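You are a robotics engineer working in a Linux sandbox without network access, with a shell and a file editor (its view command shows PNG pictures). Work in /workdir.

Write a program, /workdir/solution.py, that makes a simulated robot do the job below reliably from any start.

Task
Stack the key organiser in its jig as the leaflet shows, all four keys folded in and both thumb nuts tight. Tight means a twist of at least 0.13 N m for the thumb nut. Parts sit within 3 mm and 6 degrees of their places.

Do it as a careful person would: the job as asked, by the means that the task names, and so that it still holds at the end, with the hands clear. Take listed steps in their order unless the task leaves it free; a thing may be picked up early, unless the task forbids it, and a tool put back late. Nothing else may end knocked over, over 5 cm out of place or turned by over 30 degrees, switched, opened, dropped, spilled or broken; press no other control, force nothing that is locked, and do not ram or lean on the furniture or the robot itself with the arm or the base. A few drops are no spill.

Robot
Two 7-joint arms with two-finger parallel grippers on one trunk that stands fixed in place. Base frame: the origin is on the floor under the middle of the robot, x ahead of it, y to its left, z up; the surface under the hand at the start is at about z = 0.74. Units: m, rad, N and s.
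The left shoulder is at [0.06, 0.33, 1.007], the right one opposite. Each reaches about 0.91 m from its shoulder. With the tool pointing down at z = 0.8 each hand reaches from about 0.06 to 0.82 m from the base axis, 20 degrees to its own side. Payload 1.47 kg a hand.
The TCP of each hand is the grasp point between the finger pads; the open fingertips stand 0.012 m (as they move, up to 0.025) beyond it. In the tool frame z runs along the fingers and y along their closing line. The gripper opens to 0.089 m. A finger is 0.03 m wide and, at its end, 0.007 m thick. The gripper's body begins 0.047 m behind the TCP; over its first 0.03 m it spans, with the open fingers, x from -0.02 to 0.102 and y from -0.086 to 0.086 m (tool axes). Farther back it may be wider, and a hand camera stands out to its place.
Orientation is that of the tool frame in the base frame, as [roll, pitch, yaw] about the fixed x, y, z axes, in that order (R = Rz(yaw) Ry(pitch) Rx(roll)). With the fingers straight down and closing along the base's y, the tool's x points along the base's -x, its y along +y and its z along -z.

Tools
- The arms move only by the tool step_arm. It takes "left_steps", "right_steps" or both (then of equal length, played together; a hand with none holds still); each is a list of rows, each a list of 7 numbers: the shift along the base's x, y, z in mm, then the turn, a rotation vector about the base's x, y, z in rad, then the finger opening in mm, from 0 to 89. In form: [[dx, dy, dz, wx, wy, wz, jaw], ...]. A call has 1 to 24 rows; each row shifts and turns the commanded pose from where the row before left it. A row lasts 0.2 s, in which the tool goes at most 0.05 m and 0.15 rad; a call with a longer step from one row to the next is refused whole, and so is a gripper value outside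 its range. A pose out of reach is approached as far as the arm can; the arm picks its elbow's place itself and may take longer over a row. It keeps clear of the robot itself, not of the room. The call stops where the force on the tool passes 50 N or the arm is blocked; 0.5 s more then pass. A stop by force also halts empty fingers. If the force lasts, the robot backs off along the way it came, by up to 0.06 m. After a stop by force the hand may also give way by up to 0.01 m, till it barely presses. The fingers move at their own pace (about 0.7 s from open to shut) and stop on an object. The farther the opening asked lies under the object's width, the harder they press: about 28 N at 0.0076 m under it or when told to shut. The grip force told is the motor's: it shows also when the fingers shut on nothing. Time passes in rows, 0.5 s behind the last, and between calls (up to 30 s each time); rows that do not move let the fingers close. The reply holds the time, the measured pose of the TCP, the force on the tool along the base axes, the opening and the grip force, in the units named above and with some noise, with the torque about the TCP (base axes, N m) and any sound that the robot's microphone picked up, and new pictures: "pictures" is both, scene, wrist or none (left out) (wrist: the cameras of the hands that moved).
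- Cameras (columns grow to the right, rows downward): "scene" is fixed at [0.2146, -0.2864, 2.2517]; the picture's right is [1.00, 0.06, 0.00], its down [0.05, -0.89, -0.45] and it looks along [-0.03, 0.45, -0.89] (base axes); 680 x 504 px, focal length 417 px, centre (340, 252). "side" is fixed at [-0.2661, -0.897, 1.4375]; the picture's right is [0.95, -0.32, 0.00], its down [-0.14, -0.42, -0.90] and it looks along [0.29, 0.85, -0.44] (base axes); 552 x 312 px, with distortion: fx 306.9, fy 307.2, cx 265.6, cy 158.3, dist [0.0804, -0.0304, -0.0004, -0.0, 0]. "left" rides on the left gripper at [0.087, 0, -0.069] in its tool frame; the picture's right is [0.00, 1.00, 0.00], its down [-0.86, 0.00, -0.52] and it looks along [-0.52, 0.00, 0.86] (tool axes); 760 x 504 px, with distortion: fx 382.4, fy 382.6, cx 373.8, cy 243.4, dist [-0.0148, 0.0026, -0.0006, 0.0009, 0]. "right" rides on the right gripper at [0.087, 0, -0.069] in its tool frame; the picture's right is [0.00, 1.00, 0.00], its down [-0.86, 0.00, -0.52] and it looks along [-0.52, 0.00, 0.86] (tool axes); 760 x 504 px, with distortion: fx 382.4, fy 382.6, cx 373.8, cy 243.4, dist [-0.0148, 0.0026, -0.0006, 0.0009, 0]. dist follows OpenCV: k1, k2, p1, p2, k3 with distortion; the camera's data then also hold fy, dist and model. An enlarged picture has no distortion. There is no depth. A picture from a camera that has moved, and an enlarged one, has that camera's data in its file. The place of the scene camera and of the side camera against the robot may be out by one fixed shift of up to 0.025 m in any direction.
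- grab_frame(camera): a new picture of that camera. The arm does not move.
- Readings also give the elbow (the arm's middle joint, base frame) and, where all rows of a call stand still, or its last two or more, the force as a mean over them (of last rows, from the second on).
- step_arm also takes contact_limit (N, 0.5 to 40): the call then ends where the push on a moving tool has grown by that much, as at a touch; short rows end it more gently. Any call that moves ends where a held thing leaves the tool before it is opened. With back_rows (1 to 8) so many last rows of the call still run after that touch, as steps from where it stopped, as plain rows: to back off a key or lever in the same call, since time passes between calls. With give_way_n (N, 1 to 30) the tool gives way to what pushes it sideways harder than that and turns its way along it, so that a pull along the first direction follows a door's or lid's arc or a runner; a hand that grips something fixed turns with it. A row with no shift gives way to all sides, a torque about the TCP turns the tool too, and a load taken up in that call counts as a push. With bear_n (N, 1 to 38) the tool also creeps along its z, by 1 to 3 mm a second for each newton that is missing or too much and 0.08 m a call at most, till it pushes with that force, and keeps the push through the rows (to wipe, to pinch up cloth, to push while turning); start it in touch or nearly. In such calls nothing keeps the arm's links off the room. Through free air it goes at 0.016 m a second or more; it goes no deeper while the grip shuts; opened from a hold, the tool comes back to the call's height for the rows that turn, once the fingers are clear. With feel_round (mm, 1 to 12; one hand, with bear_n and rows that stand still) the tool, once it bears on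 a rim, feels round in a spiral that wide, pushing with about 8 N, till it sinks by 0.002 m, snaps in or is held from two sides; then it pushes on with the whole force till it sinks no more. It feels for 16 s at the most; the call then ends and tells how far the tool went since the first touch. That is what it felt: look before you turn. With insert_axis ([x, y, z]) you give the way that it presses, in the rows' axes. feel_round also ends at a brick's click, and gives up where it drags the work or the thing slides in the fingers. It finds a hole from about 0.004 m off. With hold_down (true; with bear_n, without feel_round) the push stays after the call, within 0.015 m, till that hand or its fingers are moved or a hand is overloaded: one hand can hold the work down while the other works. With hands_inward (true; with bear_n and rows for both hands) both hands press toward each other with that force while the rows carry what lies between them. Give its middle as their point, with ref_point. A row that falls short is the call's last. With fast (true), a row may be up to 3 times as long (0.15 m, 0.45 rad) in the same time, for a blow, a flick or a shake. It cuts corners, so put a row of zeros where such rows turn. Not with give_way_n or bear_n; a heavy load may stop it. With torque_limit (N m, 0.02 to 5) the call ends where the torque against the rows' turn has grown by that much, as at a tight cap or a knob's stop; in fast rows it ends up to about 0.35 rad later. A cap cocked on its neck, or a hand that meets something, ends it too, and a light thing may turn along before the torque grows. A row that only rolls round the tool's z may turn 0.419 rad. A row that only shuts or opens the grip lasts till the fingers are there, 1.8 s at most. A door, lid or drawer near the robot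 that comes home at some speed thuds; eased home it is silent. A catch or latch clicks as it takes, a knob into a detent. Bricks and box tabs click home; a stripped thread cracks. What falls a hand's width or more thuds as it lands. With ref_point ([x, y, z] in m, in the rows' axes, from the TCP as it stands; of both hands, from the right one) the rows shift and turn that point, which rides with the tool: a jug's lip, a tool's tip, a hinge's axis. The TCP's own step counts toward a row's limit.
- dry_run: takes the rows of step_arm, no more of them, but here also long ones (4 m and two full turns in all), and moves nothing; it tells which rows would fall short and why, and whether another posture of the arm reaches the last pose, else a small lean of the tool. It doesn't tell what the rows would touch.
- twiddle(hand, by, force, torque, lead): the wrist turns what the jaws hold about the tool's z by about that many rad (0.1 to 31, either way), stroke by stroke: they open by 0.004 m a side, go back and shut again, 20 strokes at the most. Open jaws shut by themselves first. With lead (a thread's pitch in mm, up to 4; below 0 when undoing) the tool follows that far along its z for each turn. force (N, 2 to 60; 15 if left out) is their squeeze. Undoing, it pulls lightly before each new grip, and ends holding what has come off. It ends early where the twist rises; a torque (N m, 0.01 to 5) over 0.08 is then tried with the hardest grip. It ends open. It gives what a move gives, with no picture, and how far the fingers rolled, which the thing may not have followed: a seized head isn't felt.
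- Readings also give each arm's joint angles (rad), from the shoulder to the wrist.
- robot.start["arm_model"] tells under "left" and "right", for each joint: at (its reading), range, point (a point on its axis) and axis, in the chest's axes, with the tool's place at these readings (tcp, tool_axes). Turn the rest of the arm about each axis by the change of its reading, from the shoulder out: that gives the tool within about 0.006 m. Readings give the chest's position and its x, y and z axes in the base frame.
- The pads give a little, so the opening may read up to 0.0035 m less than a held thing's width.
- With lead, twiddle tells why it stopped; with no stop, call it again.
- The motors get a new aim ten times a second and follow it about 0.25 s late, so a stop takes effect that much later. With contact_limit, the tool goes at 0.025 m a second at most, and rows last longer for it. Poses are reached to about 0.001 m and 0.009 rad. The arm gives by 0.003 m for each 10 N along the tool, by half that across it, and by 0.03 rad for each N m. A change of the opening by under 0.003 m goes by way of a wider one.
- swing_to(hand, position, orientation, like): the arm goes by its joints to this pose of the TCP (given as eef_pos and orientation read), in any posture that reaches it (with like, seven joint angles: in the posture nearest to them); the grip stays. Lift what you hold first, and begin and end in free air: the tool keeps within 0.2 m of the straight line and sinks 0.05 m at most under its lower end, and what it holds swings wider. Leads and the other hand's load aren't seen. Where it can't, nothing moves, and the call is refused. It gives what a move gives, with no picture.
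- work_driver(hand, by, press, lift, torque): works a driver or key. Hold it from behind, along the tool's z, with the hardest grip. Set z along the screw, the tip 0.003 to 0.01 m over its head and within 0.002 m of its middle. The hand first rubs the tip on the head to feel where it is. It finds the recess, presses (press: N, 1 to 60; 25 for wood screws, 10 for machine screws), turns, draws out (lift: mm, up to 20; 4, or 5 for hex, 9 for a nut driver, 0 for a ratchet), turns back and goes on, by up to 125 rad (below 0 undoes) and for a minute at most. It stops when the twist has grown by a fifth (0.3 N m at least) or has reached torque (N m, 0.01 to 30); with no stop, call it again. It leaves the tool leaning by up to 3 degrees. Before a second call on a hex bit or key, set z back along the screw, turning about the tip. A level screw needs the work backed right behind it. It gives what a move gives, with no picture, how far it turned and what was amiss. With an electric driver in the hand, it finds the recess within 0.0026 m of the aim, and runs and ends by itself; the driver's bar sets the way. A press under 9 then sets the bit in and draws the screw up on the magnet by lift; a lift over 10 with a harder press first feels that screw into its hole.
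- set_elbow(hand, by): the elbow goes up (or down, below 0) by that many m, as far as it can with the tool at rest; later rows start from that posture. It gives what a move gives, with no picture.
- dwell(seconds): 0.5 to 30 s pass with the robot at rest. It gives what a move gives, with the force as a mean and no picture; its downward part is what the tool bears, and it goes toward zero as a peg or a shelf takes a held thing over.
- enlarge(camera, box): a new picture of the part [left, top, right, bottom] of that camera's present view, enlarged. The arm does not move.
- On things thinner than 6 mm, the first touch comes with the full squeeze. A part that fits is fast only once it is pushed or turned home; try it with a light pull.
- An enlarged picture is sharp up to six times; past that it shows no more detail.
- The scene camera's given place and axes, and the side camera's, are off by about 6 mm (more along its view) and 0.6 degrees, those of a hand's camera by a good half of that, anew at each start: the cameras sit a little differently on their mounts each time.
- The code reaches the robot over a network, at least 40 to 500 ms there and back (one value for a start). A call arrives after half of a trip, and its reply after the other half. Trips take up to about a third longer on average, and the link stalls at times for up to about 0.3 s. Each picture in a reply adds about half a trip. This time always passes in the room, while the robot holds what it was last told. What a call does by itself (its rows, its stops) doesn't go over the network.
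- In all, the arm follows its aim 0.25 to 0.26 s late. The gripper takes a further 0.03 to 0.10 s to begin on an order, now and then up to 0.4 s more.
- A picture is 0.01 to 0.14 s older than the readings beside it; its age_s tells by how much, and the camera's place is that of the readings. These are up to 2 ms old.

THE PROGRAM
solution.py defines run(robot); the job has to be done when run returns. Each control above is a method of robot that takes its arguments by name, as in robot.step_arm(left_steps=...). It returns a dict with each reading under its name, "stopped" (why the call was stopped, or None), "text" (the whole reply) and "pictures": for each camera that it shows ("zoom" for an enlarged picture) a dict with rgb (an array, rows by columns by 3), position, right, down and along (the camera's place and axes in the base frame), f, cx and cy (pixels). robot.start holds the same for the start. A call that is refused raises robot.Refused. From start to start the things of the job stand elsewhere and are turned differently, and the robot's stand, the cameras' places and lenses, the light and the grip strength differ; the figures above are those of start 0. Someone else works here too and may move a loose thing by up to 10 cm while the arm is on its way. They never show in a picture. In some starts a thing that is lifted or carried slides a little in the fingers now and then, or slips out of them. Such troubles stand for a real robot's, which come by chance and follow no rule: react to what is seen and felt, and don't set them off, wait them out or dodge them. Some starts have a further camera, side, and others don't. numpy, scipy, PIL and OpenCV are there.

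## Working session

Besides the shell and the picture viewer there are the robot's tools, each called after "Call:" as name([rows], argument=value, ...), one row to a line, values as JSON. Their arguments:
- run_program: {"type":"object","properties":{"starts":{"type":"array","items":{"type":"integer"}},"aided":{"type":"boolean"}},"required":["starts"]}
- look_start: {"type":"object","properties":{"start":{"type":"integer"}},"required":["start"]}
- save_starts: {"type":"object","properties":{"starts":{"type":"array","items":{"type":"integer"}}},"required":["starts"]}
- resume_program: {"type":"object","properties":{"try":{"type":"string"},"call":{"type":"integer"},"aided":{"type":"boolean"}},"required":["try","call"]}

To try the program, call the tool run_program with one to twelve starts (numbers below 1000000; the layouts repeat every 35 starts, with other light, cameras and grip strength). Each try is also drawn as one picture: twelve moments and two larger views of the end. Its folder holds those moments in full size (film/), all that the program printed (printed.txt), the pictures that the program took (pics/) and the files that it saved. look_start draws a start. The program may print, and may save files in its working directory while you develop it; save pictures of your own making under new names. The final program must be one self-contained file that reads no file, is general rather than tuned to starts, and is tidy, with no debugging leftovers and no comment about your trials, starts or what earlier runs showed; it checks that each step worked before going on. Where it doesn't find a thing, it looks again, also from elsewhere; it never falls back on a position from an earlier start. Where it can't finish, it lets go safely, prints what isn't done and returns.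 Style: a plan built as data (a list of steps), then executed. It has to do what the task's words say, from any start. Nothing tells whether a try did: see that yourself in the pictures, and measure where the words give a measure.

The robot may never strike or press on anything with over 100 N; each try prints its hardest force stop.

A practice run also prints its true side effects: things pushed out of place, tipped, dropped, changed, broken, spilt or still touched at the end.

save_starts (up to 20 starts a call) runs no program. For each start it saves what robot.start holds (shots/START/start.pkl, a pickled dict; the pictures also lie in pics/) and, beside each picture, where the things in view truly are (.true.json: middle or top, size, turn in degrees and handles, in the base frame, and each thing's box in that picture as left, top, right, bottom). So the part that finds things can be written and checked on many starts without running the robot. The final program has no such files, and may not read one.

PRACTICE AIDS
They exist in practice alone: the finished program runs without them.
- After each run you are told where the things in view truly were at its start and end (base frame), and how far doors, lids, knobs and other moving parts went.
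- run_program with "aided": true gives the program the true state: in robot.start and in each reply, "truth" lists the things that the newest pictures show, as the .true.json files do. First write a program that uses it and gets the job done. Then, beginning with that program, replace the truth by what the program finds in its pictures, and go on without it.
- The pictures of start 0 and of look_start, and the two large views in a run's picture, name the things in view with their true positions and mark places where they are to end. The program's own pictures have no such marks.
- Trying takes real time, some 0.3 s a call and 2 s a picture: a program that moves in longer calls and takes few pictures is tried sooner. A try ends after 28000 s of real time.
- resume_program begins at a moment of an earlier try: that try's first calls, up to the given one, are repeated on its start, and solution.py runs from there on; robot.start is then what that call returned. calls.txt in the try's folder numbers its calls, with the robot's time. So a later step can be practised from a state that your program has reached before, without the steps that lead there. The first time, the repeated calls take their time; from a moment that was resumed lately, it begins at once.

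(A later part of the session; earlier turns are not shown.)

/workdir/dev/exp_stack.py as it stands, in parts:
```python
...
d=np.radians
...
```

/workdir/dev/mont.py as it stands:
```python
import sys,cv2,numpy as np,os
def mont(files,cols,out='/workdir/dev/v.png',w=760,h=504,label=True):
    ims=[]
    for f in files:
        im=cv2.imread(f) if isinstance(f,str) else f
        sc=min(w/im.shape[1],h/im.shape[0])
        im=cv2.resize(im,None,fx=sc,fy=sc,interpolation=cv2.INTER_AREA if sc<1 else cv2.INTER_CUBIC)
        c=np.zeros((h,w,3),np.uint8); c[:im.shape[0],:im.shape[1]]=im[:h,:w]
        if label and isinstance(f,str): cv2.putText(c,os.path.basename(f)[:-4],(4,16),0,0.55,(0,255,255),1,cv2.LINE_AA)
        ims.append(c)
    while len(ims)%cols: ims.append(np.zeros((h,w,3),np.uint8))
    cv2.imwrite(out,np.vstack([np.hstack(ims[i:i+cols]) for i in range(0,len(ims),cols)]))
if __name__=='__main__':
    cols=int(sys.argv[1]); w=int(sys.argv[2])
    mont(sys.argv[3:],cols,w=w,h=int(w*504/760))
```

View /workdir/dev/v.png

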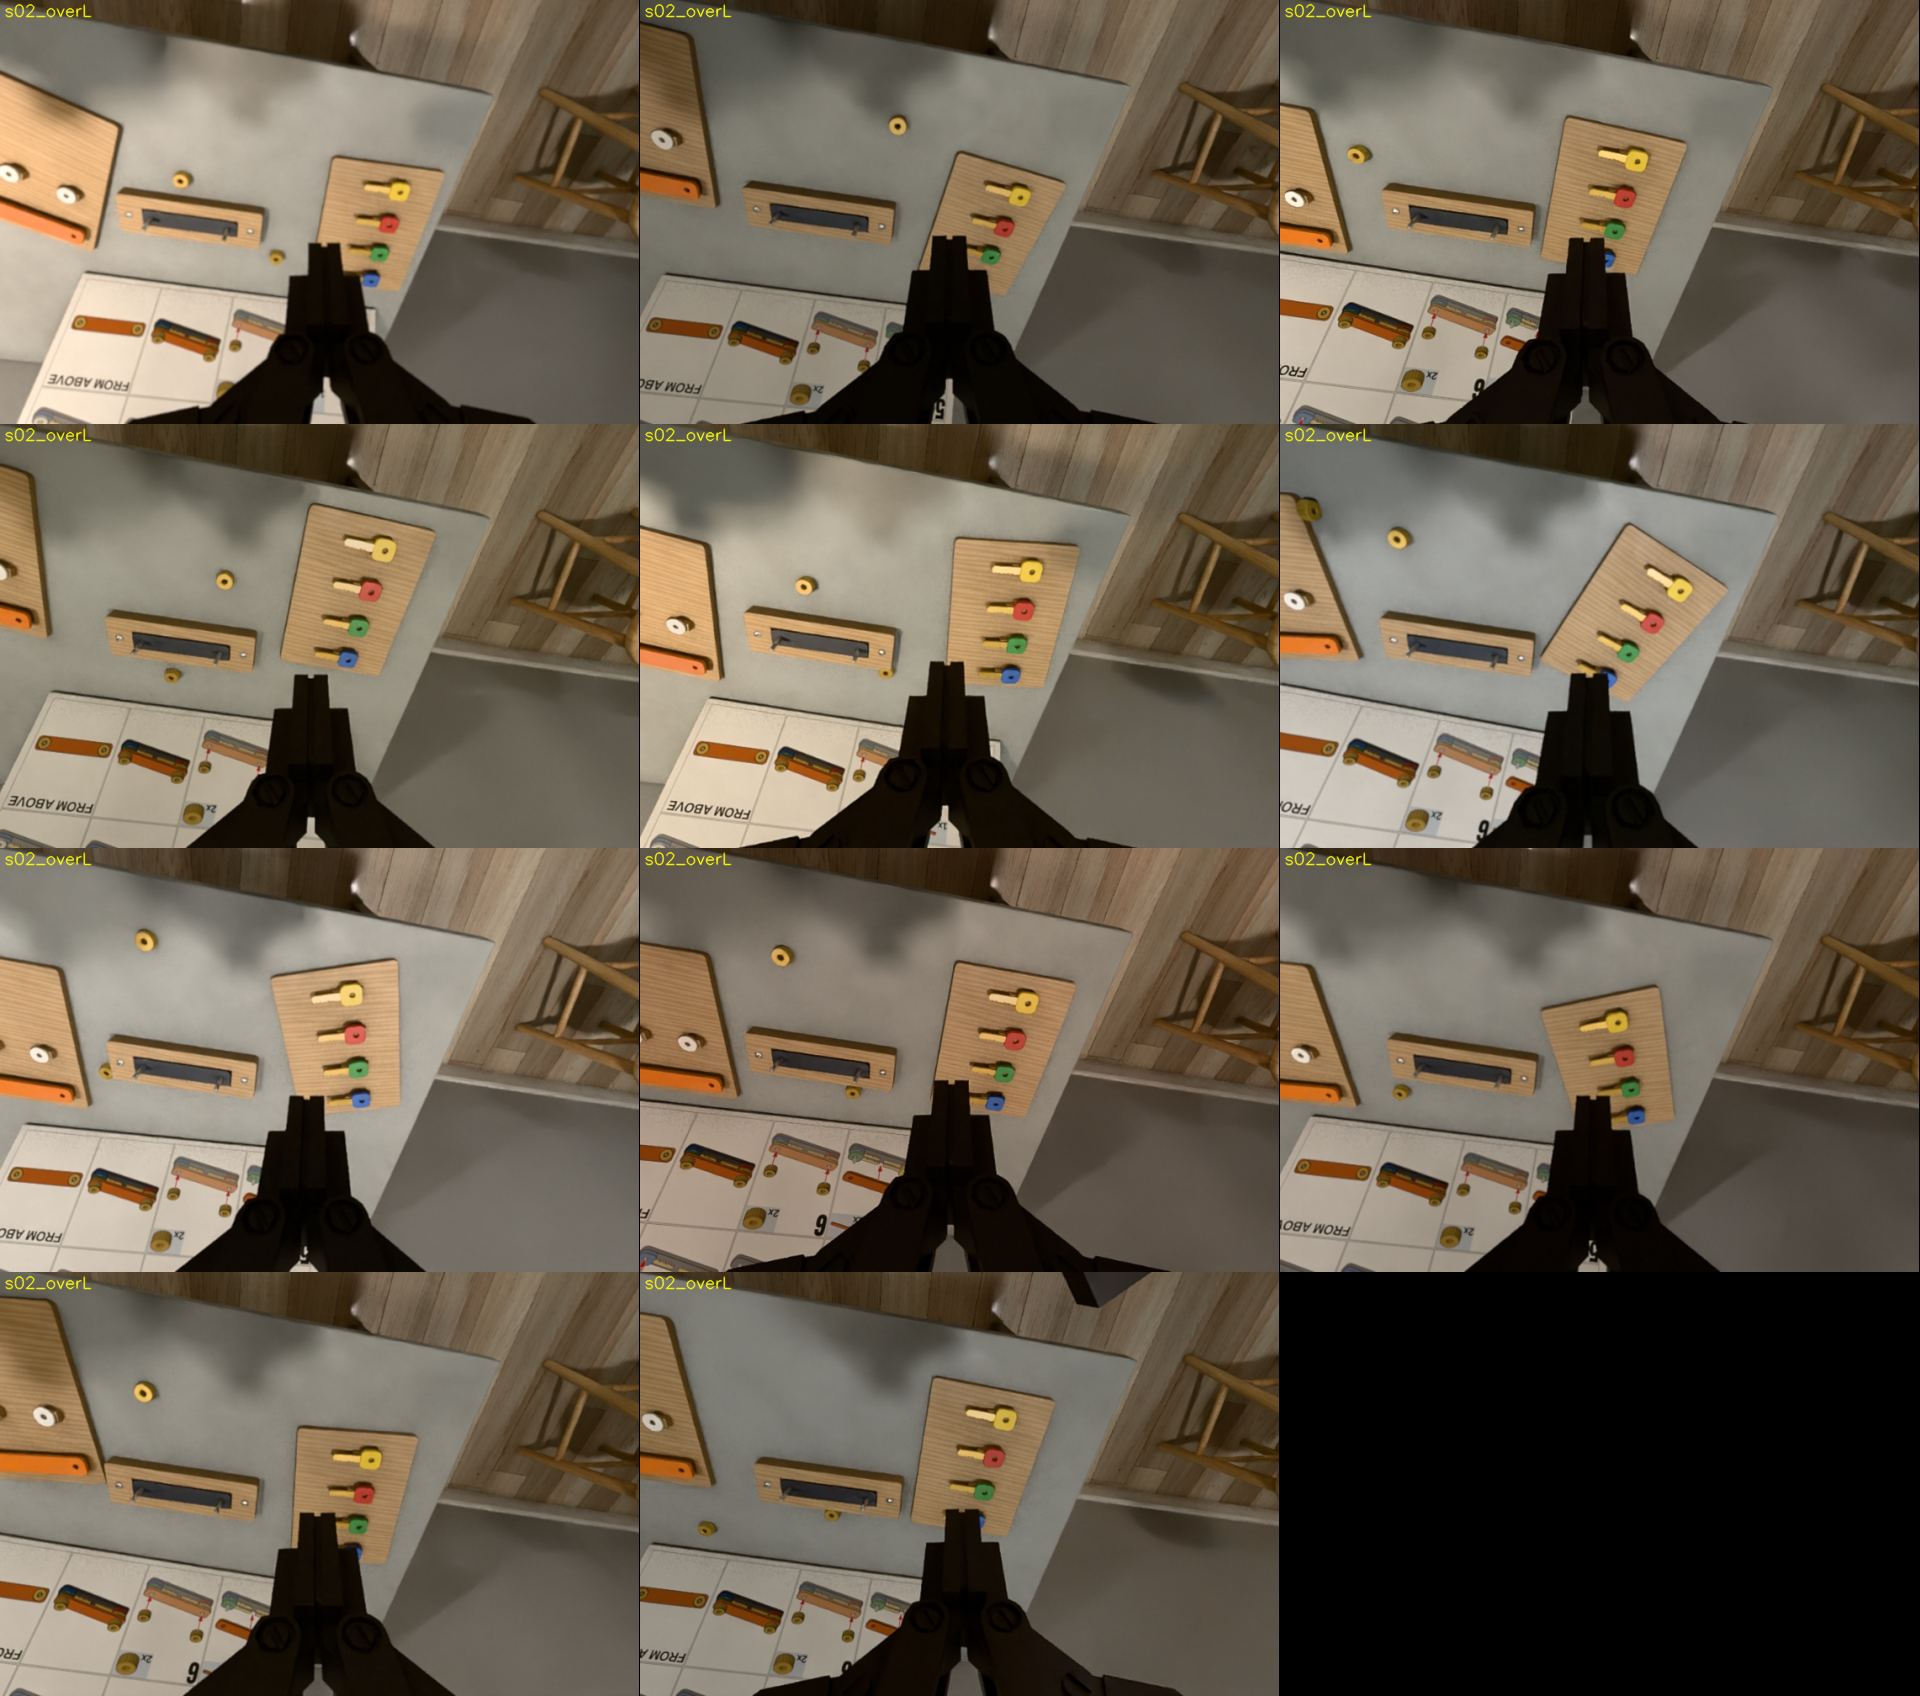

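```bash
cd /workdir; python3 dev/mont.py 3 640 runs/010_start{36,37,38,39,40,41,42,44,45,46,66}/*leaf.png; python3 -c "
import json;d=json.load(open('shots/3/pics/000_right.true.json'));print(d.keys());print(d['things'][0])"; ls shots/3/pics; cat dev/exp_over.py | tail -22
```

```text
dict_keys(['time_s', 'things'])
{'name': 'red key', 'centre': [0.616, 0.284, 0.758], 'size': [0.052, 0.022, 0.005], 'yaw': -93.0, 'tilt': 0, 'foot_top_z': [0.756, 0.761], 'box': [714, 265, 761, 282]}
000_left.json
000_left.png
000_left.true.json
000_right.json
000_right.png
000_right.true.json
000_scene.json
000_scene.png
000_scene.true.json
000_side.json
000_side.png
000_side.true.json
    return [(t['centre'],t['yaw'],t['tilt']) for t in r.get('truth') or [] if t['name']==name]
def run(robot):
    R=Arm(robot,'right'); L=Arm(robot,'left')
    d=np.radians
    R.go([0.42,-0.22,1.06],d(-5),jaw=0)
    L.go([0.42,0.22,1.06],d(15),jaw=0)
    L.rows([[0,0,0,0,0,0,0]]*2)
    a=L.shot('firstL'); b=R.shot('firstR')
    T=(a.get('truth') or [])+(b.get('truth') or [])+robot.start['truth']
    J=[t for t in T if t['name']=='bottom bar'][0]
    c=np.array(J['centre']); ang=d(J['yaw']+90); B=Rz(ang); c[2]=0
    print('jig',J['centre'],J['yaw'])
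    if abs(ang)<0.3:
        R.go(c+B@[-0.15,-0.23,1.0],ang+d(-5))
    else:
        R.go([0.5,0.0,1.0],d(20))
    L.go(c+B@[-0.15,0.13,1.0],ang+d(10))
    L.rows([[0,0,0,0,0,0,0]]*2)
    L.shot('overL'); R.shot('overR')
    L.go(c+B@[-0.10,0.13,1.02],ang+d(10),tilt=[0,-0.35,0]); L.rows([[0,0,0,0,0,0,0]]*2)
    r=L.shot('leaf'); print(tr(r,'leaflet'))
    LOG[0]['jig']=J; pickle.dump(LOG,open('log.pkl','wb'))
```

View /workdir/dev/v.png

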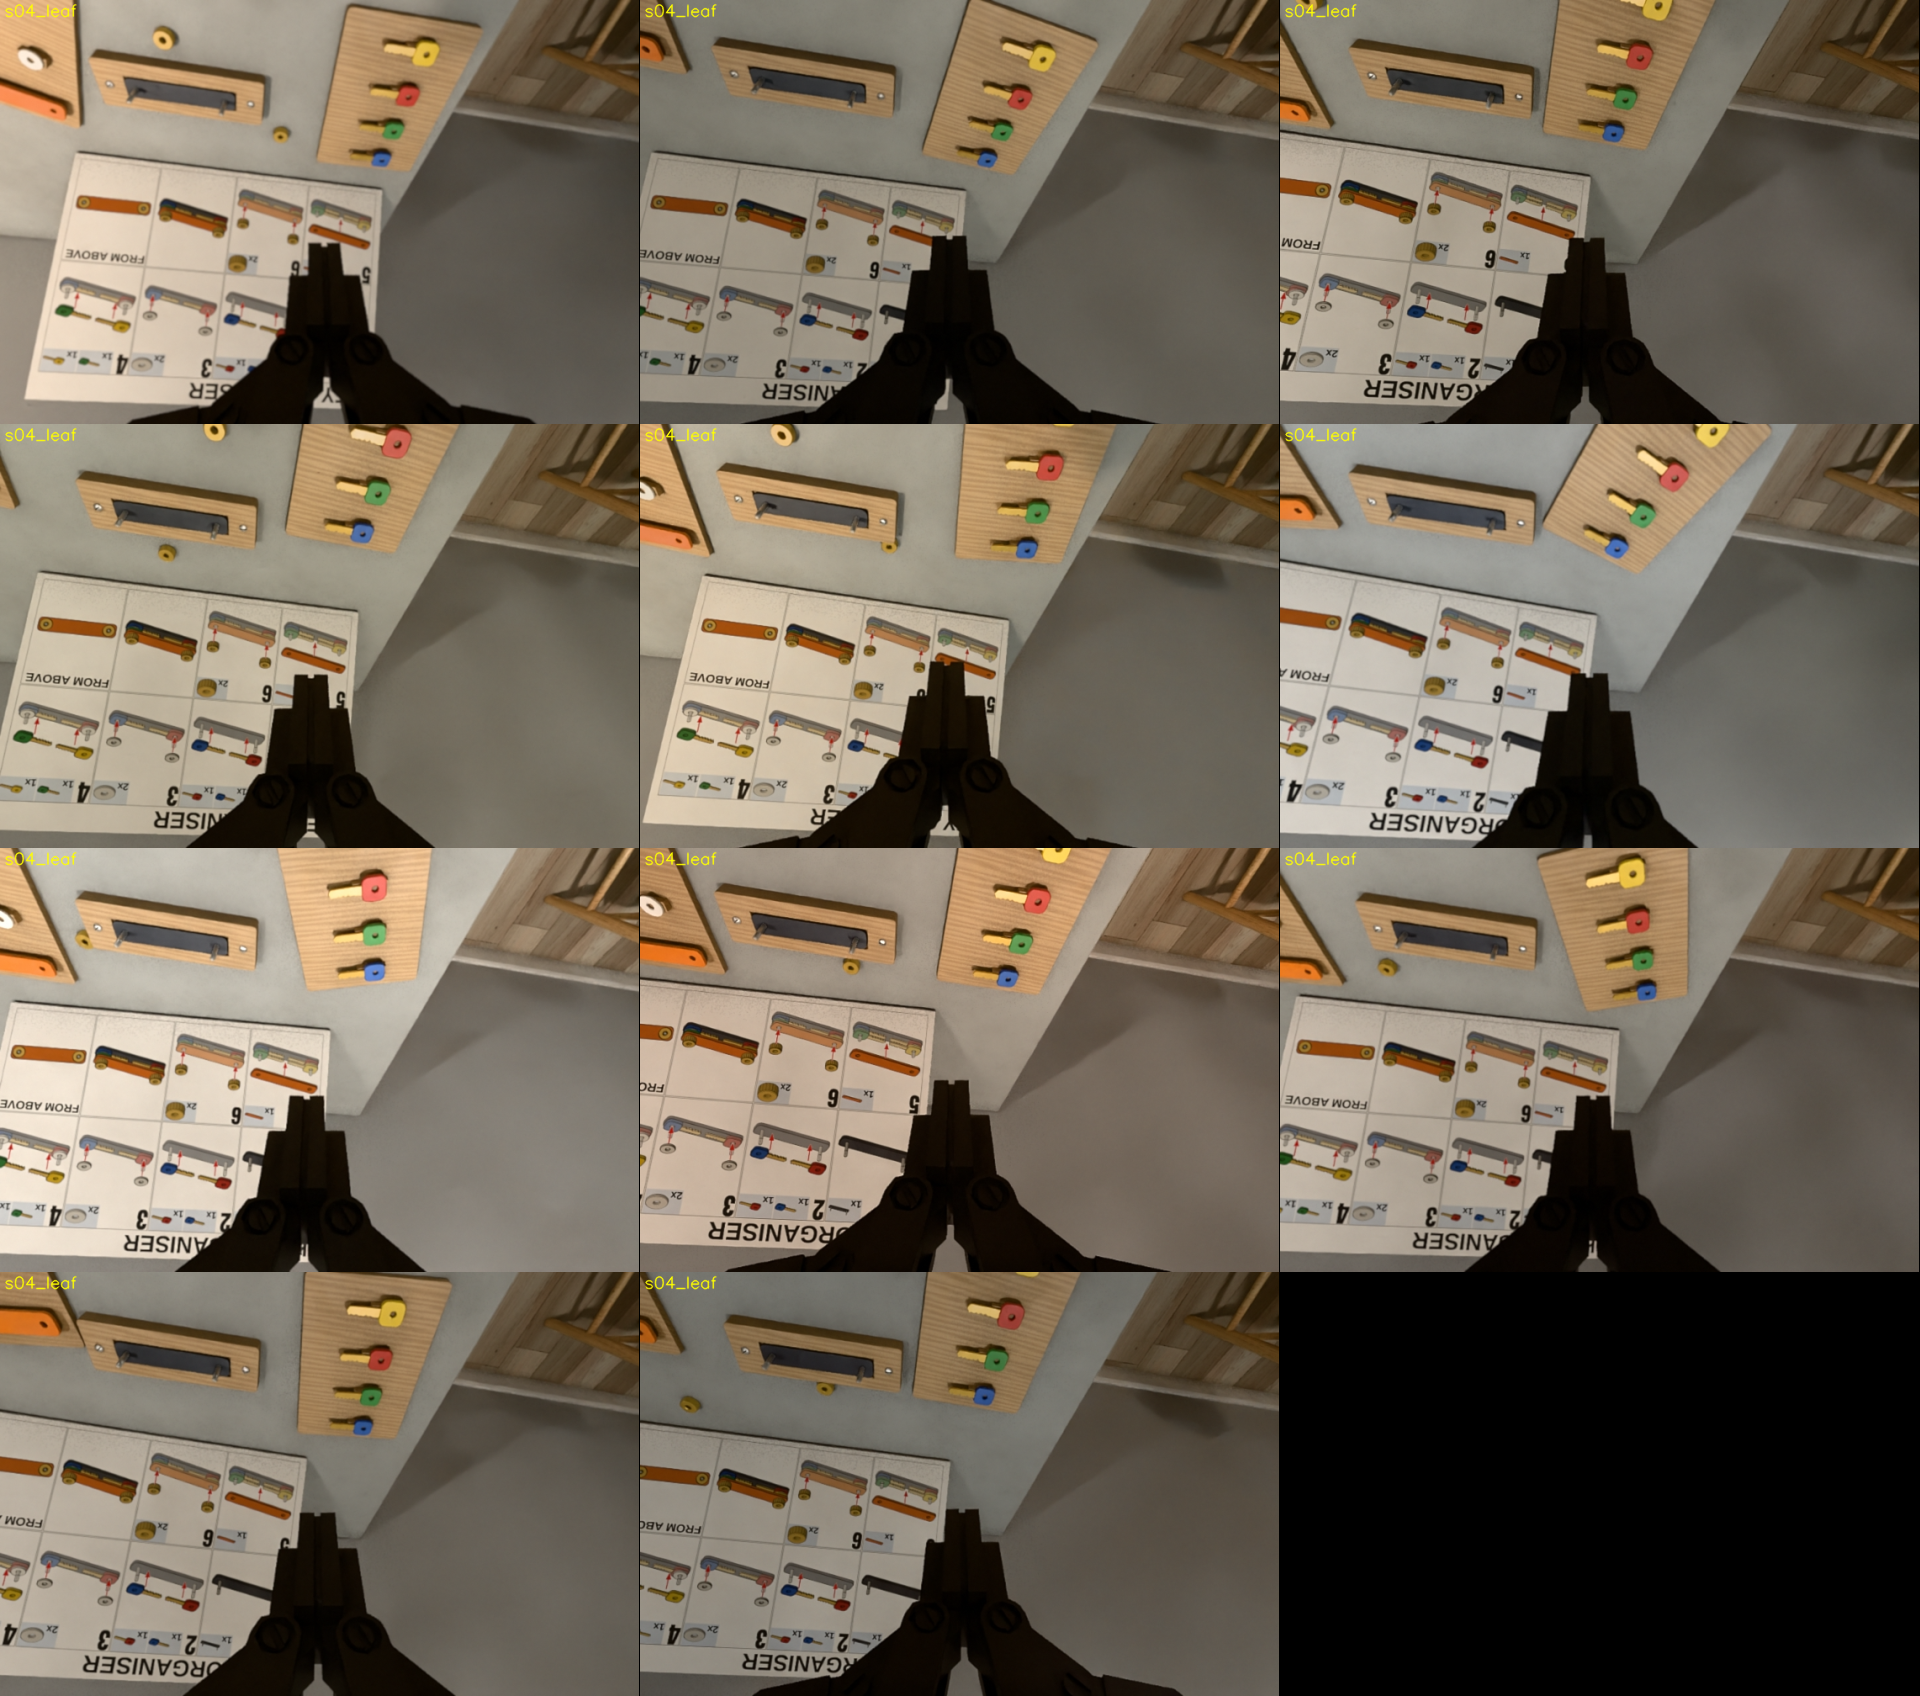

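```bash
mkdir -p /workdir/src; cd /workdir
cat > src/a_geometry.py <<'E'
"""Stacks the key organiser in its jig. Lengths are in mm, poses are 4 x 4 frames."""
import itertools
from dataclasses import dataclass, field

import cv2
import numpy as np
from scipy import ndimage
from scipy.optimize import least_squares
from scipy.spatial.transform import Rotation

DEG = np.pi / 180


# ---------------------------------------------------------------- geometry

def shift(x=0.0, y=0.0, z=0.0):
    pose = np.eye(4)
    pose[:3, 3] = x, y, z
    return pose


def turn(x=0.0, y=0.0, z=0.0):
    pose = np.eye(4)
    pose[:3, :3] = cv2.Rodrigues(np.array([x, y, z], float))[0]
    return pose


def inverse(pose):
    return np.linalg.inv(pose)


def carry(pose, points):
    """Points given in a frame (or in a stack of frames), in that frame's parent."""
    return np.asarray(points) @ np.swapaxes(pose[..., :3, :3], -1, -2) + pose[..., None, :3, 3]


def place_of(pose):
    return pose[..., :3, 3]


def heading(pose):
    return np.arctan2(pose[..., 1, 0], pose[..., 0, 0])


def slant(pose):
    return np.arccos(np.clip(abs(pose[..., 2, 2]), 0, 1))


def wrap(angle):
    return (angle + np.pi) % (2 * np.pi) - np.pi


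def turn_between(first, second):
    return Rotation.from_matrix(second[:3, :3] @ first[:3, :3].T).as_rotvec()


def distance(first, second):
    return np.linalg.norm(place_of(first) - place_of(second), axis=-1)


def raised(pose, height):
    return shift(z=height) @ pose


E
cat > src/c_hand.py <<'E'
# ---------------------------------------------------------------- hands

TIP = 24.7                                  # fingertips beyond the TCP
TO_TCP = shift(z=-TIP)
DOWN = np.diag([-1.0, 1.0, -1.0, 1.0])
ARM_LENGTH, WRIST_OFFSET, WRIST_TO_TIP = 648.5, 76.0, 271.5
STILL = 2                                   # rows that let an arm come to rest


def hand_pose(place, yaw, lean=(0.0, 0.0)):
    """Fingertips at a place, pointing down, with the wrist tipped towards lean."""
    return shift(*place) @ turn(-lean[1], lean[0]) @ turn(z=yaw) @ DOWN


def yaw_and_lean(pose):
    up = -pose[:3, 2]
    lean = up[:2] / np.sinc(np.arccos(np.clip(up[2], -1, 1)) / np.pi)
    return heading(turn(lean[1], -lean[0]) @ pose @ DOWN), lean


class Hand:
    """One arm. Its pose is that of the point between the fingertips."""

    def __init__(self, robot, side):
        self.robot, self.side = robot, side
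        self.sign = 1 if side == "left" else -1
        self.shoulder = np.array([60.0, 330.0 * self.sign, 1007.0])
        self.read(robot.start)
        self.aim, self.jaw = self.pose, 89.0

    def read(self, reply):
        self.reply = reply
        tcp = shift(*1000 * np.array(reply[self.side + "_eef_pos"]))
        tcp[:3, :3] = Rotation.from_euler("xyz", reply[self.side + "_orientation"]).as_matrix()
        self.pose = tcp @ shift(z=TIP)
        self.gap = 1000 * reply[self.side + "_finger_gap"]
        self.roll = reply[self.side + "_joint angles"][6] + np.pi

    def spare_reach(self, pose):
        """How much farther the arm could stretch at this pose."""
        axis = pose[..., :3, 2]
        arm = place_of(pose) - WRIST_TO_TIP * axis - self.shoulder
        along = np.sum(arm * axis, axis=-1)
        across = np.sqrt(np.maximum(np.sum(arm * arm, axis=-1) - along ** 2, 0))
        return ARM_LENGTH - np.hypot(across - WRIST_OFFSET, along)

    def bearing(self, pose):
        offset = place_of(pose) - self.shoulder
        return np.arctan2(offset[..., 1], offset[..., 0])

    def roll_at(self, pose):
        """The last joint's angle at this pose; its stops lie near zero and a full turn."""
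        yaw = np.arctan2(-pose[..., 0, 1] - pose[..., 1, 0], pose[..., 1, 1] - pose[..., 0, 0])
        return self.sign * (yaw - self.bearing(pose)) % (2 * np.pi)

    def line(self, start, end, stride, roll=None):
        """Poses from start to end, with the wrist turning the way that its stops allow."""
        first = self.roll_at(start)
        if roll is not None:
            first = roll + wrap(first - roll)
        spin = self.sign * (self.roll_at(end) - first) + wrap(self.bearing(end) - self.bearing(start))
        (yaw, lean), (_, end_lean) = yaw_and_lean(start), yaw_and_lean(end)
        if distance(start, end) < 60 and np.linalg.norm(turn_between(start, end)) < 0.2 and abs(spin) < np.pi:
            spin = wrap(spin)
        angle = abs(spin) + np.linalg.norm(end_lean - lean)
        count = int(max(distance(start, end) / stride, angle / 0.14)) + 1
        return [hand_pose(place_of(start) * (1 - t) + place_of(end) * t, yaw + spin * t,
                          lean * (1 - t) + end_lean * t) for t in np.arange(1, count + 1) / count]

    def follow(self, path, **options):
        """Runs through the poses. Returns why the arm stopped, if it did."""
        for first in range(0, len(path), 24):
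            tcps = [pose @ TO_TCP for pose in [self.aim] + path[first:first + 24]]
            rows = [[*map(float, place_of(b) - place_of(a)), *map(float, turn_between(a, b)), float(self.jaw)]
                    for a, b in zip(tcps, tcps[1:])]
            self.read(self.robot.step_arm(**{self.side + "_steps": rows}, **options))
            if self.reply["stopped"]:
                self.aim = self.pose
                return self.reply["stopped"]
            self.aim = path[first:first + 24][-1]
        return None

    def move(self, *targets, stride=40.0, **options):
        """Goes through free air by way of the targets and comes to rest at the last."""
        path, start, roll = [], self.aim, self.roll
        for target in targets:
            path += self.line(start, target, stride, roll)
            start, roll = target, None
        stopped = self.follow(path + [start] * STILL, **options)
        error = place_of(self.pose) - place_of(self.aim)
        if np.linalg.norm(error) > 4 or np.linalg.norm(turn_between(self.aim, self.pose)) > 0.03:
            self.follow([self.aim] * STILL)
            self.aim = self.pose
        else:
            self.aim = shift(*error / 2) @ self.aim
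        return stopped

    def lower(self, target, limit=3.0, stride=2.0):
        """Goes gently to a pose beneath. Returns whether it touched something on the way."""
        start = self.aim
        touched = self.follow(self.line(start, target, stride), contact_limit=limit)
        if touched:
            way = (place_of(target) - place_of(start)) / distance(start, target)
            self.aim = shift(*way * (way @ (place_of(self.pose) - place_of(start)))) @ start
        return bool(touched)

    def feel(self, radius=3.0, force=6.0):
        """Feels for the hole with what the hand holds. Returns how far it sank."""
        before = self.pose[2, 3]
        self.follow([self.aim] * 2, bear_n=force, feel_round=radius, insert_axis=[0, 0, -1])
        self.aim = self.pose
        return before - self.pose[2, 3]

    def set_jaw(self, opening):
        self.jaw = opening
        return self.follow([self.aim])


E
cat > dev/exp_nut.py <<'E'
import pickle
np.set_printoptions(suppress=True,linewidth=200,precision=1)
LOG=[]
def say(h,tag):
    r=h.reply
    print(tag,'t',r['clock'],place_of(h.pose),'F',r[h.side+'_wrist_force'],'T',r[h.side+'_wrist_torque'],'gap',round(h.gap,1),r[h.side+'_gripper_force'],'roll',round(h.roll/DEG),round(h.roll_at(h.pose)/DEG),(r['stopped'] or '')[-1:])
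def shot(h,tag,name=None):
    h.follow([h.aim],pictures='wrist'); r=h.reply
    LOG.append(dict(tag=tag,side=h.side,pose=h.pose,pic=r['pictures'][h.side],gap=h.gap,truth=r.get('truth')))
    cv2.imwrite(f's{len(LOG)-1:02d}_{tag}.png',LOG[-1]['pic']['rgb'][...,::-1]); pickle.dump(LOG,open('log.pkl','wb'))
    if name: print('   ',tag,[(t['centre'],t['yaw'],t['tilt']) for t in r.get('truth') or [] if t['name']==name])
def transfer(h,name,src,dst,G,width,nut=False):
    h.jaw=width+9
    g=src@G; d=dst@G
    top=lambda p,z=830:raised(p,z-p[2,3])
    h.move(top(h.aim,max(830,h.aim[2,3])),top(g),raised(g,55)); shot(h,'far_'+name[:3])
    h.move(raised(g,20)); shot(h,'near_'+name[:3])
    print(name,'touch',h.lower(g,stride=3)); h.set_jaw(0); say(h,'grip')
    held=inverse(h.pose)@src; held[1,3]=(inverse(G))[1,3]
    d=dst@inverse(held); d[:3,:3]=(dst@G)[:3,:3]
    hov=raised(d,790-dst[2,3])
    h.move(raised(g,15),stride=10); h.move(top(g),top(d),hov); shot(h,'held_'+name[:3],name)
    h.lower(raised(d,-2)); print('  bottom',place_of(h.pose@held)-place_of(dst))
    for k in range(3):
        if (h.pose@held)[2,3]-dst[2,3]<(1.0 if 'bar' in name else 2.5) or (nut and k): break
        s=h.feel(); say(h,'  feel'); print('  bottom',place_of(h.pose@held)-place_of(dst))
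        if s<1: break
    if nut: return
    h.set_jaw(width+9); h.move(raised(h.aim,30),stride=10); shot(h,'after_'+name[:3],name)
def run(robot):
    R=Hand(robot,'right'); L=Hand(robot,'left')
    park=lambda h:h.move(raised(h.aim,max(0,850-h.aim[2,3])),hand_pose((440,h.sign*450,950),h.sign*90*DEG))
    park(R)
    K=lambda i:shift(602,258,756)@turn(z=-93*DEG)@shift(-15,46*(i-1.5))
    PL=lambda z,a=-90:shift(680,110,z)@turn(z=a*DEG); PR=lambda z,a=90:shift(680,20,z)@turn(z=a*DEG)
    G=lambda psi,pitch=0,z=0,x=0:shift(x,0,z)@turn(z=psi*DEG)@DOWN@turn(y=pitch*DEG)
    transfer(L,'red key',K(1),PL(758.3),G(180),22)
    transfer(L,'blue key',K(3),PR(758.3),G(180),22)
    park(L)
    transfer(R,'white spacer',shift(673,-173,756)@turn(z=-165*DEG),PR(763.3,-150),G(0,-3),20)
    transfer(R,'white spacer',shift(676.5,-113,756)@turn(z=-160*DEG),PL(763.3,-145),G(0,-14),20)
    park(R)
    transfer(L,'yellow key',K(0),PL(766.3),G(0,0,-1),22)
    transfer(L,'green key',K(2),PR(766.3),G(0,0,-1),22)
    park(L)
    transfer(R,'orange top bar',shift(731,-146,756)@turn(z=-93*DEG),shift(680,65,771.3)@turn(z=-90*DEG),G(0,10,-2),22)
    park(R)
    transfer(L,'thumb nut',shift(605,34,740)@turn(z=90*DEG),PL(775.3,90),G(0,0,3),18,nut=True)
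    shot(L,'nut_on','thumb nut')
E
cat src/a_geometry.py src/c_hand.py dev/exp_nut.py > solution.py; python3 - <<'E'
import sys; sys.path.insert(0,'/workdir')
from solution import *
class Rb: 
    start=pickle.load(open('/workdir/shots/0/start.pkl','rb'))
R=Hand(Rb,'right'); L=Hand(Rb,'left')
G=lambda psi,pitch=0,z=0,x=0:shift(x,0,z)@turn(z=psi*DEG)@DOWN@turn(y=pitch*DEG)
for p in (shift(676.5,-113,756)@turn(z=-160*DEG)@G(0,-14), shift(680,110,790)@turn(z=-145*DEG)@G(0,-14), shift(680,20,790)@turn(z=-150*DEG)@G(0,-3),shift(731,-146,756)@turn(z=-93*DEG)@G(0,10),shift(680,65,800)@turn(z=-90*DEG)@G(0,10),shift(680,65,800)@turn(z=-90*DEG)@G(0,-10)):
    print(R.spare_reach(p),R.roll_at(p)/DEG,yaw_and_lean(p)[0]/DEG,yaw_and_lean(p)[1]/DEG)
print(L.roll/DEG,L.roll_at(L.pose)/DEG,R.roll/DEG,R.roll_at(R.pose)/DEG)
E
```

```text
2.2531638483234246 179.39140697690863 -160.0 [13.2  4.8]
-106.48895803422658 180.3624618870691 -145.00000000000003 [11.5  8. ]
-4.372613703835896 179.44542872992562 -150.0 [2.6 1.5]
41.87688120804353 108.33456571814865 -93.0 [ -0.5 -10. ]
11.023965986310031 122.50108054036129 -90.0 [  0. -10.]
-40.74815213307886 122.50108054036129 -90.0 [-0. 10.]
23.92629660636374 18.705181880233678 25.01491641711231 25.212357051011868
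```

```bash
cd /workdir; sed -i 's/G(0,-3),20/G(0,4),20/; s/G(0,-14),20/G(0,14),20/' dev/exp_nut.py; cat src/a_geometry.py src/c_hand.py dev/exp_nut.py > solution.py
```

```text
(no output)
```

Call:
run_program(starts=[0], aided=true)

```text
start 0: the program ran to its end; ended at 242 s after 120 calls; force stops 0; side effects: key nut is still touched; picture: runs/014_start0/film.png
truly, at the start (base frame, m): red key middle [0.579, 0.259, 0.758], turned -93.0 degrees; blue key middle [0.671, 0.255, 0.758], turned -93.0 degrees; yellow key middle [0.533, 0.261, 0.758], turned -93.0 degrees; green key middle [0.625, 0.257, 0.758], turned -93.0 degrees; white spacer middle [0.677, -0.113, 0.757], turned -93.0 degrees; white spacer middle [0.673, -0.173, 0.757], turned -93.0 degrees; orange top bar middle [0.731, -0.146, 0.758], turned -93.0 degrees; thumb nut middle [0.735, 0.059, 0.745], turned -5.0 degrees; thumb nut middle [0.605, 0.034, 0.745], turned -11.0 degrees; ribbed beech board middle [0.665, -0.143, 0.748], turned -93.0 degrees; camera middle [0.605, -0.355, 0.781], turned -90.0 degrees; bottom bar middle [0.68, 0.065, 0.768], turned -90.0 degrees; ribbed beech board middle [0.602, 0.258, 0.748], turned -93.0 degrees; microphone middle [0.77, -0.285, 0.82], turned -90.0 degrees
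truly, at the end (base frame, m): blue key middle [0.68, 0.036, 0.762], turned 88.0 degrees; green key middle [0.681, 0.036, 0.769], turned 88.0 degrees; orange top bar middle [0.68, 0.065, 0.773], turned -90.0 degrees; thumb nut middle [0.735, 0.059, 0.745], turned -5.0 degrees; thumb nut middle [0.679, 0.11, 0.785], turned -21.0 degrees; bottom bar middle [0.68, 0.065, 0.769], turned -90.0 degrees; ribbed beech board middle [0.602, 0.258, 0.748], turned -93.0 degrees; leaflet middle [0.891, 0.068, 0.873], turned -89.0 degrees; ribbed beech board middle [0.665, -0.141, 0.748], turned -93.0 degrees; camera middle [0.605, -0.355, 0.781], turned -90.0 degrees; recorder middle [0.625, -0.665, 0.767], turned -90.0 degrees; blue plug middle [0.72, -0.452, 0.746], turned 0.0 degrees; white plug middle [0.755, -0.427, 0.746], turned 0.0 degrees; microphone middle [0.77, -0.285, 0.82], turned -90.0 degrees; yellow plug middle [0.79, -0.407, 0.746], turned 0.0 degrees; red plug middle [0.825, -0.395, 0.746], turned 0.0 degrees
 179 179 
    held_whi [([0.677, -0.114, 0.757], -93.0, 0), ([0.679, 0.022, 0.788], -79.0, 2)]
  bottom [ 0.4 -1.3 10.1]
  feel t 85.8 [678.5  18.5 765.2] F [-0.2, 0.6, 1.7] T [0.05, 0.01, 0.03] gap 18.8 27.5 roll 180 179 e
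  bottom [-1.2 -1.3  0.9]
    after_whi [([0.677, -0.114, 0.757], -93.0, 0), ([0.679, 0.019, 0.765], -80.0, 0)]
white spacer touch False
grip t 97.6 [ 677.2 -112.4  757.2] F [0.7, -0.3, 1.6] T [-0.06, -0.04, 0.01] gap 18.3 28.3 roll 180 179 
    held_whi [([0.678, 0.109, 0.791], -78.0, 1), ([0.679, 0.019, 0.765], -80.0, 0)]
  bottom [ 0.9 -0.2 18.1]
  feel t 111.4 [679.8 109.6 766. ] F [0.6, 0.6, 0.1] T [0.0, -0.01, 0.01] gap 18.3 28.1 roll 183 180 e
  bottom [-0.9 -0.9  1.5]
    after_whi [([0.679, 0.109, 0.765], -78.0, 0), ([0.679, 0.019, 0.765], -80.0, 0)]
yellow key touch False
grip t 132.3 [532.5 276.8 755.6] F [-0.3, 0.6, 0.9] T [0.02, 0.0, 0.0] gap 21.9 28.6 roll 259 274 
    held_yel [([0.679, 0.095, 0.791], -90.0, 0)]
  bottom [0.8 0.5 7.2]
  feel t 144.2 [679.6 110.3 765.7] F [-0.2, 0.3, 2.0] T [0.01, 0.0, 0.04] gap 21.9 27.5 roll 278 290 e
  bottom [-0.4  0.1 -0.2]
    after_yel [([0.68, 0.095, 0.769], -90.0, 0)]
green key touch False
grip t 156.0 [625.2 270.6 756. ] F [0.5, 0.1, -0.8] T [-0.02, -0.01, 0.0] gap 21.7 28.3 roll 259 273 
    held_gre [([0.681, 0.036, 0.794], 90.0, 1)]
  bottom [ 0.  -0.5 16.3]
  feel t 172.4 [680.6  22.4 766.6] F [-0.4, -0.2, 0.7] T [0.02, 0.06, 0.02] gap 21.7 27.9 roll 118 116 e
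  bottom [0.6 1.1 0.3]
    after_gre [([0.681, 0.036, 0.769], 90.0, 0)]
orange top bar touch False
grip t 189.4 [ 730.9 -147.3  753.7] F [0.5, -0.1, 0.3] T [0.01, -0.02, -0.02] gap 22.2 28.0 roll 101 108 
    held_ora [([0.681, 0.064, 0.791], -90.0, 1)]
  bottom [ 0.2 -0.3 10.8]
  feel t 199.2 [680.2  63.2 771.2] F [-0.1, 0.1, 1.5] T [-0.01, 0.05, -0.01] gap 22.2 27.5 roll 118 122 e
  bottom [ 0.2 -0.5  2.2]
  feel t 207.4 [678.9  61.  769.2] F [1.3, 1.6, 0.9] T [-0.03, -0.02, 0.07] gap 22.2 27.7 roll 118 122 e
  bottom [-1.1 -2.6  0.2]
    after_ora [([0.679, 0.064, 0.773], -90.0, 0)]
thumb nut touch False
grip t 225.1 [606.2  33.4 742.4] F [1.1, 0.3, 0.5] T [-0.01, -0.02, -0.01] gap 17.6 27.3 roll 124 118 
    held_thu [([0.735, 0.059, 0.745], -5.0, 0), ([0.681, 0.11, 0.796], -12.0, 0)]
  bottom [0.4 0.1 4.5]
  feel t 240.8 [679.  108.6 782.2] F [-0.1, -0.1, 0.1] T [-0.06, 0.01, 0.01] gap 16.9 28.0 roll 115 110 e
  bottom [-1.  -0.8  4.5]
    nut_on [([0.735, 0.059, 0.745], -5.0, 0), ([0.679, 0.11, 0.785], -21.0, 1)]
```

```bash
cd /workdir; cut -c1-170 runs/014_start0/printed.txt | head -70; tail -4 runs/014_start0/calls.txt
```

```text
red key touch False
grip t 13.3 [579.7 274.1 756.3] F [0.0, -0.1, 0.5] T [-0.01, 0.02, -0.05] gap 22.1 28.4 roll 84 93 
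    held_red [([0.683, 0.094, 0.792], -90.0, 1)]
  bottom [ 1.5  0.4 24.2]
  feel t 25.2 [679.8 109.  759.3] F [0.3, 0.5, 0.7] T [0.02, 0.01, -0.01] gap 22.1 28.0 roll 103 109 e
  bottom [-0.2 -0.9  0.7]
    after_red [([0.68, 0.094, 0.761], -90.0, 0)]
blue key touch False
grip t 37.2 [672.2 269.  756.3] F [-0.6, 0.2, -0.9] T [0.01, -0.01, 0.01] gap 21.8 28.3 roll 85 93 
    held_blu [([0.681, 0.036, 0.791], 90.0, 0)]
  bottom [0.7 0.3 0.7]
    after_blu [([0.681, 0.035, 0.761], 90.0, 0)]
white spacer touch False
grip t 70.2 [ 672.9 -174.1  757. ] F [0.8, -0.5, 2.8] T [0.01, -0.03, 0.0] gap 18.8 28.0 roll 179 179 
    held_whi [([0.677, -0.114, 0.757], -93.0, 0), ([0.679, 0.022, 0.788], -79.0, 2)]
  bottom [ 0.4 -1.3 10.1]
  feel t 85.8 [678.5  18.5 765.2] F [-0.2, 0.6, 1.7] T [0.05, 0.01, 0.03] gap 18.8 27.5 roll 180 179 e
  bottom [-1.2 -1.3  0.9]
    after_whi [([0.677, -0.114, 0.757], -93.0, 0), ([0.679, 0.019, 0.765], -80.0, 0)]
white spacer touch False
grip t 97.6 [ 677.2 -112.4  757.2] F [0.7, -0.3, 1.6] T [-0.06, -0.04, 0.01] gap 18.3 28.3 roll 180 179 
    held_whi [([0.678, 0.109, 0.791], -78.0, 1), ([0.679, 0.019, 0.765], -80.0, 0)]
  bottom [ 0.9 -0.2 18.1]
  feel t 111.4 [679.8 109.6 766. ] F [0.6, 0.6, 0.1] T [0.0, -0.01, 0.01] gap 18.3 28.1 roll 183 180 e
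  bottom [-0.9 -0.9  1.5]
    after_whi [([0.679, 0.109, 0.765], -78.0, 0), ([0.679, 0.019, 0.765], -80.0, 0)]
yellow key touch False
grip t 132.3 [532.5 276.8 755.6] F [-0.3, 0.6, 0.9] T [0.02, 0.0, 0.0] gap 21.9 28.6 roll 259 274 
    held_yel [([0.679, 0.095, 0.791], -90.0, 0)]
  bottom [0.8 0.5 7.2]
  feel t 144.2 [679.6 110.3 765.7] F [-0.2, 0.3, 2.0] T [0.01, 0.0, 0.04] gap 21.9 27.5 roll 278 290 e
  bottom [-0.4  0.1 -0.2]
    after_yel [([0.68, 0.095, 0.769], -90.0, 0)]
green key touch False
grip t 156.0 [625.2 270.6 756. ] F [0.5, 0.1, -0.8] T [-0.02, -0.01, 0.0] gap 21.7 28.3 roll 259 273 
    held_gre [([0.681, 0.036, 0.794], 90.0, 1)]
  bottom [ 0.  -0.5 16.3]
  feel t 172.4 [680.6  22.4 766.6] F [-0.4, -0.2, 0.7] T [0.02, 0.06, 0.02] gap 21.7 27.9 roll 118 116 e
  bottom [0.6 1.1 0.3]
    after_gre [([0.681, 0.036, 0.769], 90.0, 0)]
orange top bar touch False
grip t 189.4 [ 730.9 -147.3  753.7] F [0.5, -0.1, 0.3] T [0.01, -0.02, -0.02] gap 22.2 28.0 roll 101 108 
    held_ora [([0.681, 0.064, 0.791], -90.0, 1)]
  bottom [ 0.2 -0.3 10.8]
  feel t 199.2 [680.2  63.2 771.2] F [-0.1, 0.1, 1.5] T [-0.01, 0.05, -0.01] gap 22.2 27.5 roll 118 122 e
  bottom [ 0.2 -0.5  2.2]
  feel t 207.4 [678.9  61.  769.2] F [1.3, 1.6, 0.9] T [-0.03, -0.02, 0.07] gap 22.2 27.7 roll 118 122 e
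  bottom [-1.1 -2.6  0.2]
    after_ora [([0.679, 0.064, 0.773], -90.0, 0)]
thumb nut touch False
grip t 225.1 [606.2  33.4 742.4] F [1.1, 0.3, 0.5] T [-0.01, -0.02, -0.01] gap 17.6 27.3 roll 124 118 
    held_thu [([0.735, 0.059, 0.745], -5.0, 0), ([0.681, 0.11, 0.796], -12.0, 0)]
  bottom [0.4 0.1 4.5]
  feel t 240.8 [679.  108.6 782.2] F [-0.1, -0.1, 0.1] T [-0.06, 0.01, 0.01] gap 16.9 28.0 roll 115 110 e
  bottom [-1.  -0.8  4.5]
    nut_on [([0.735, 0.059, 0.745], -5.0, 0), ([0.679, 0.11, 0.785], -21.0, 1)]
117 229.4 s step_arm
118 231.6 s step_arm
119 240.8 s step_arm
120 241.7 s step_arm
```

```bash
cd /workdir; python3 dev/mont.py 3 660 runs/014_start0/s0{0,1,2,3}*.png runs/014_start0/s{12,13,14,15}*.png runs/014_start0/s2{5,6,7}*.png runs/014_start0/s31*.png; ls runs/014_start0; ls -l --time-style=full-iso runs/014_start0/pics | awk '{print $7,$9}' | head -20
```

```text
calls.txt
film
film.png
log.pkl
pics
printed.txt
s00_far_red.png
s01_near_red.png
s02_held_red.png
s03_after_red.png
s04_far_blu.png
s05_near_blu.png
s06_held_blu.png
s07_after_blu.png
s08_far_whi.png
s09_near_whi.png
s10_held_whi.png
s11_after_whi.png
s12_far_whi.png
s13_near_whi.png
s14_held_whi.png
s15_after_whi.png
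s16_far_yel.png
s17_near_yel.png
s18_held_yel.png
s19_after_yel.png
s20_far_gre.png
s21_near_gre.png
s22_held_gre.png
s23_after_gre.png
s24_far_ora.png
s25_near_ora.png
s26_held_ora.png
s27_after_ora.png
s28_far_thu.png
s29_near_thu.png
s30_held_thu.png
s31_nut_on.png
solution.py
 
00:00:00.000000000 000_left.json
00:00:00.000000000 000_left.png
00:00:00.000000000 000_right.json
00:00:00.000000000 000_right.png
00:00:00.000000000 000_scene.json
00:00:00.000000000 000_scene.png
00:00:00.000000000 000_side.json
00:00:00.000000000 000_side.png
00:00:00.000000000 004_left.json
00:00:00.000000000 004_left.png
00:00:00.000000000 006_left.json
00:00:00.000000000 006_left.png
00:00:00.000000000 012_left.json
00:00:00.000000000 012_left.png
00:00:00.000000000 019_left.json
00:00:00.000000000 019_left.png
00:00:00.000000000 022_left.json
00:00:00.000000000 022_left.png
00:00:00.000000000 024_left.json
```

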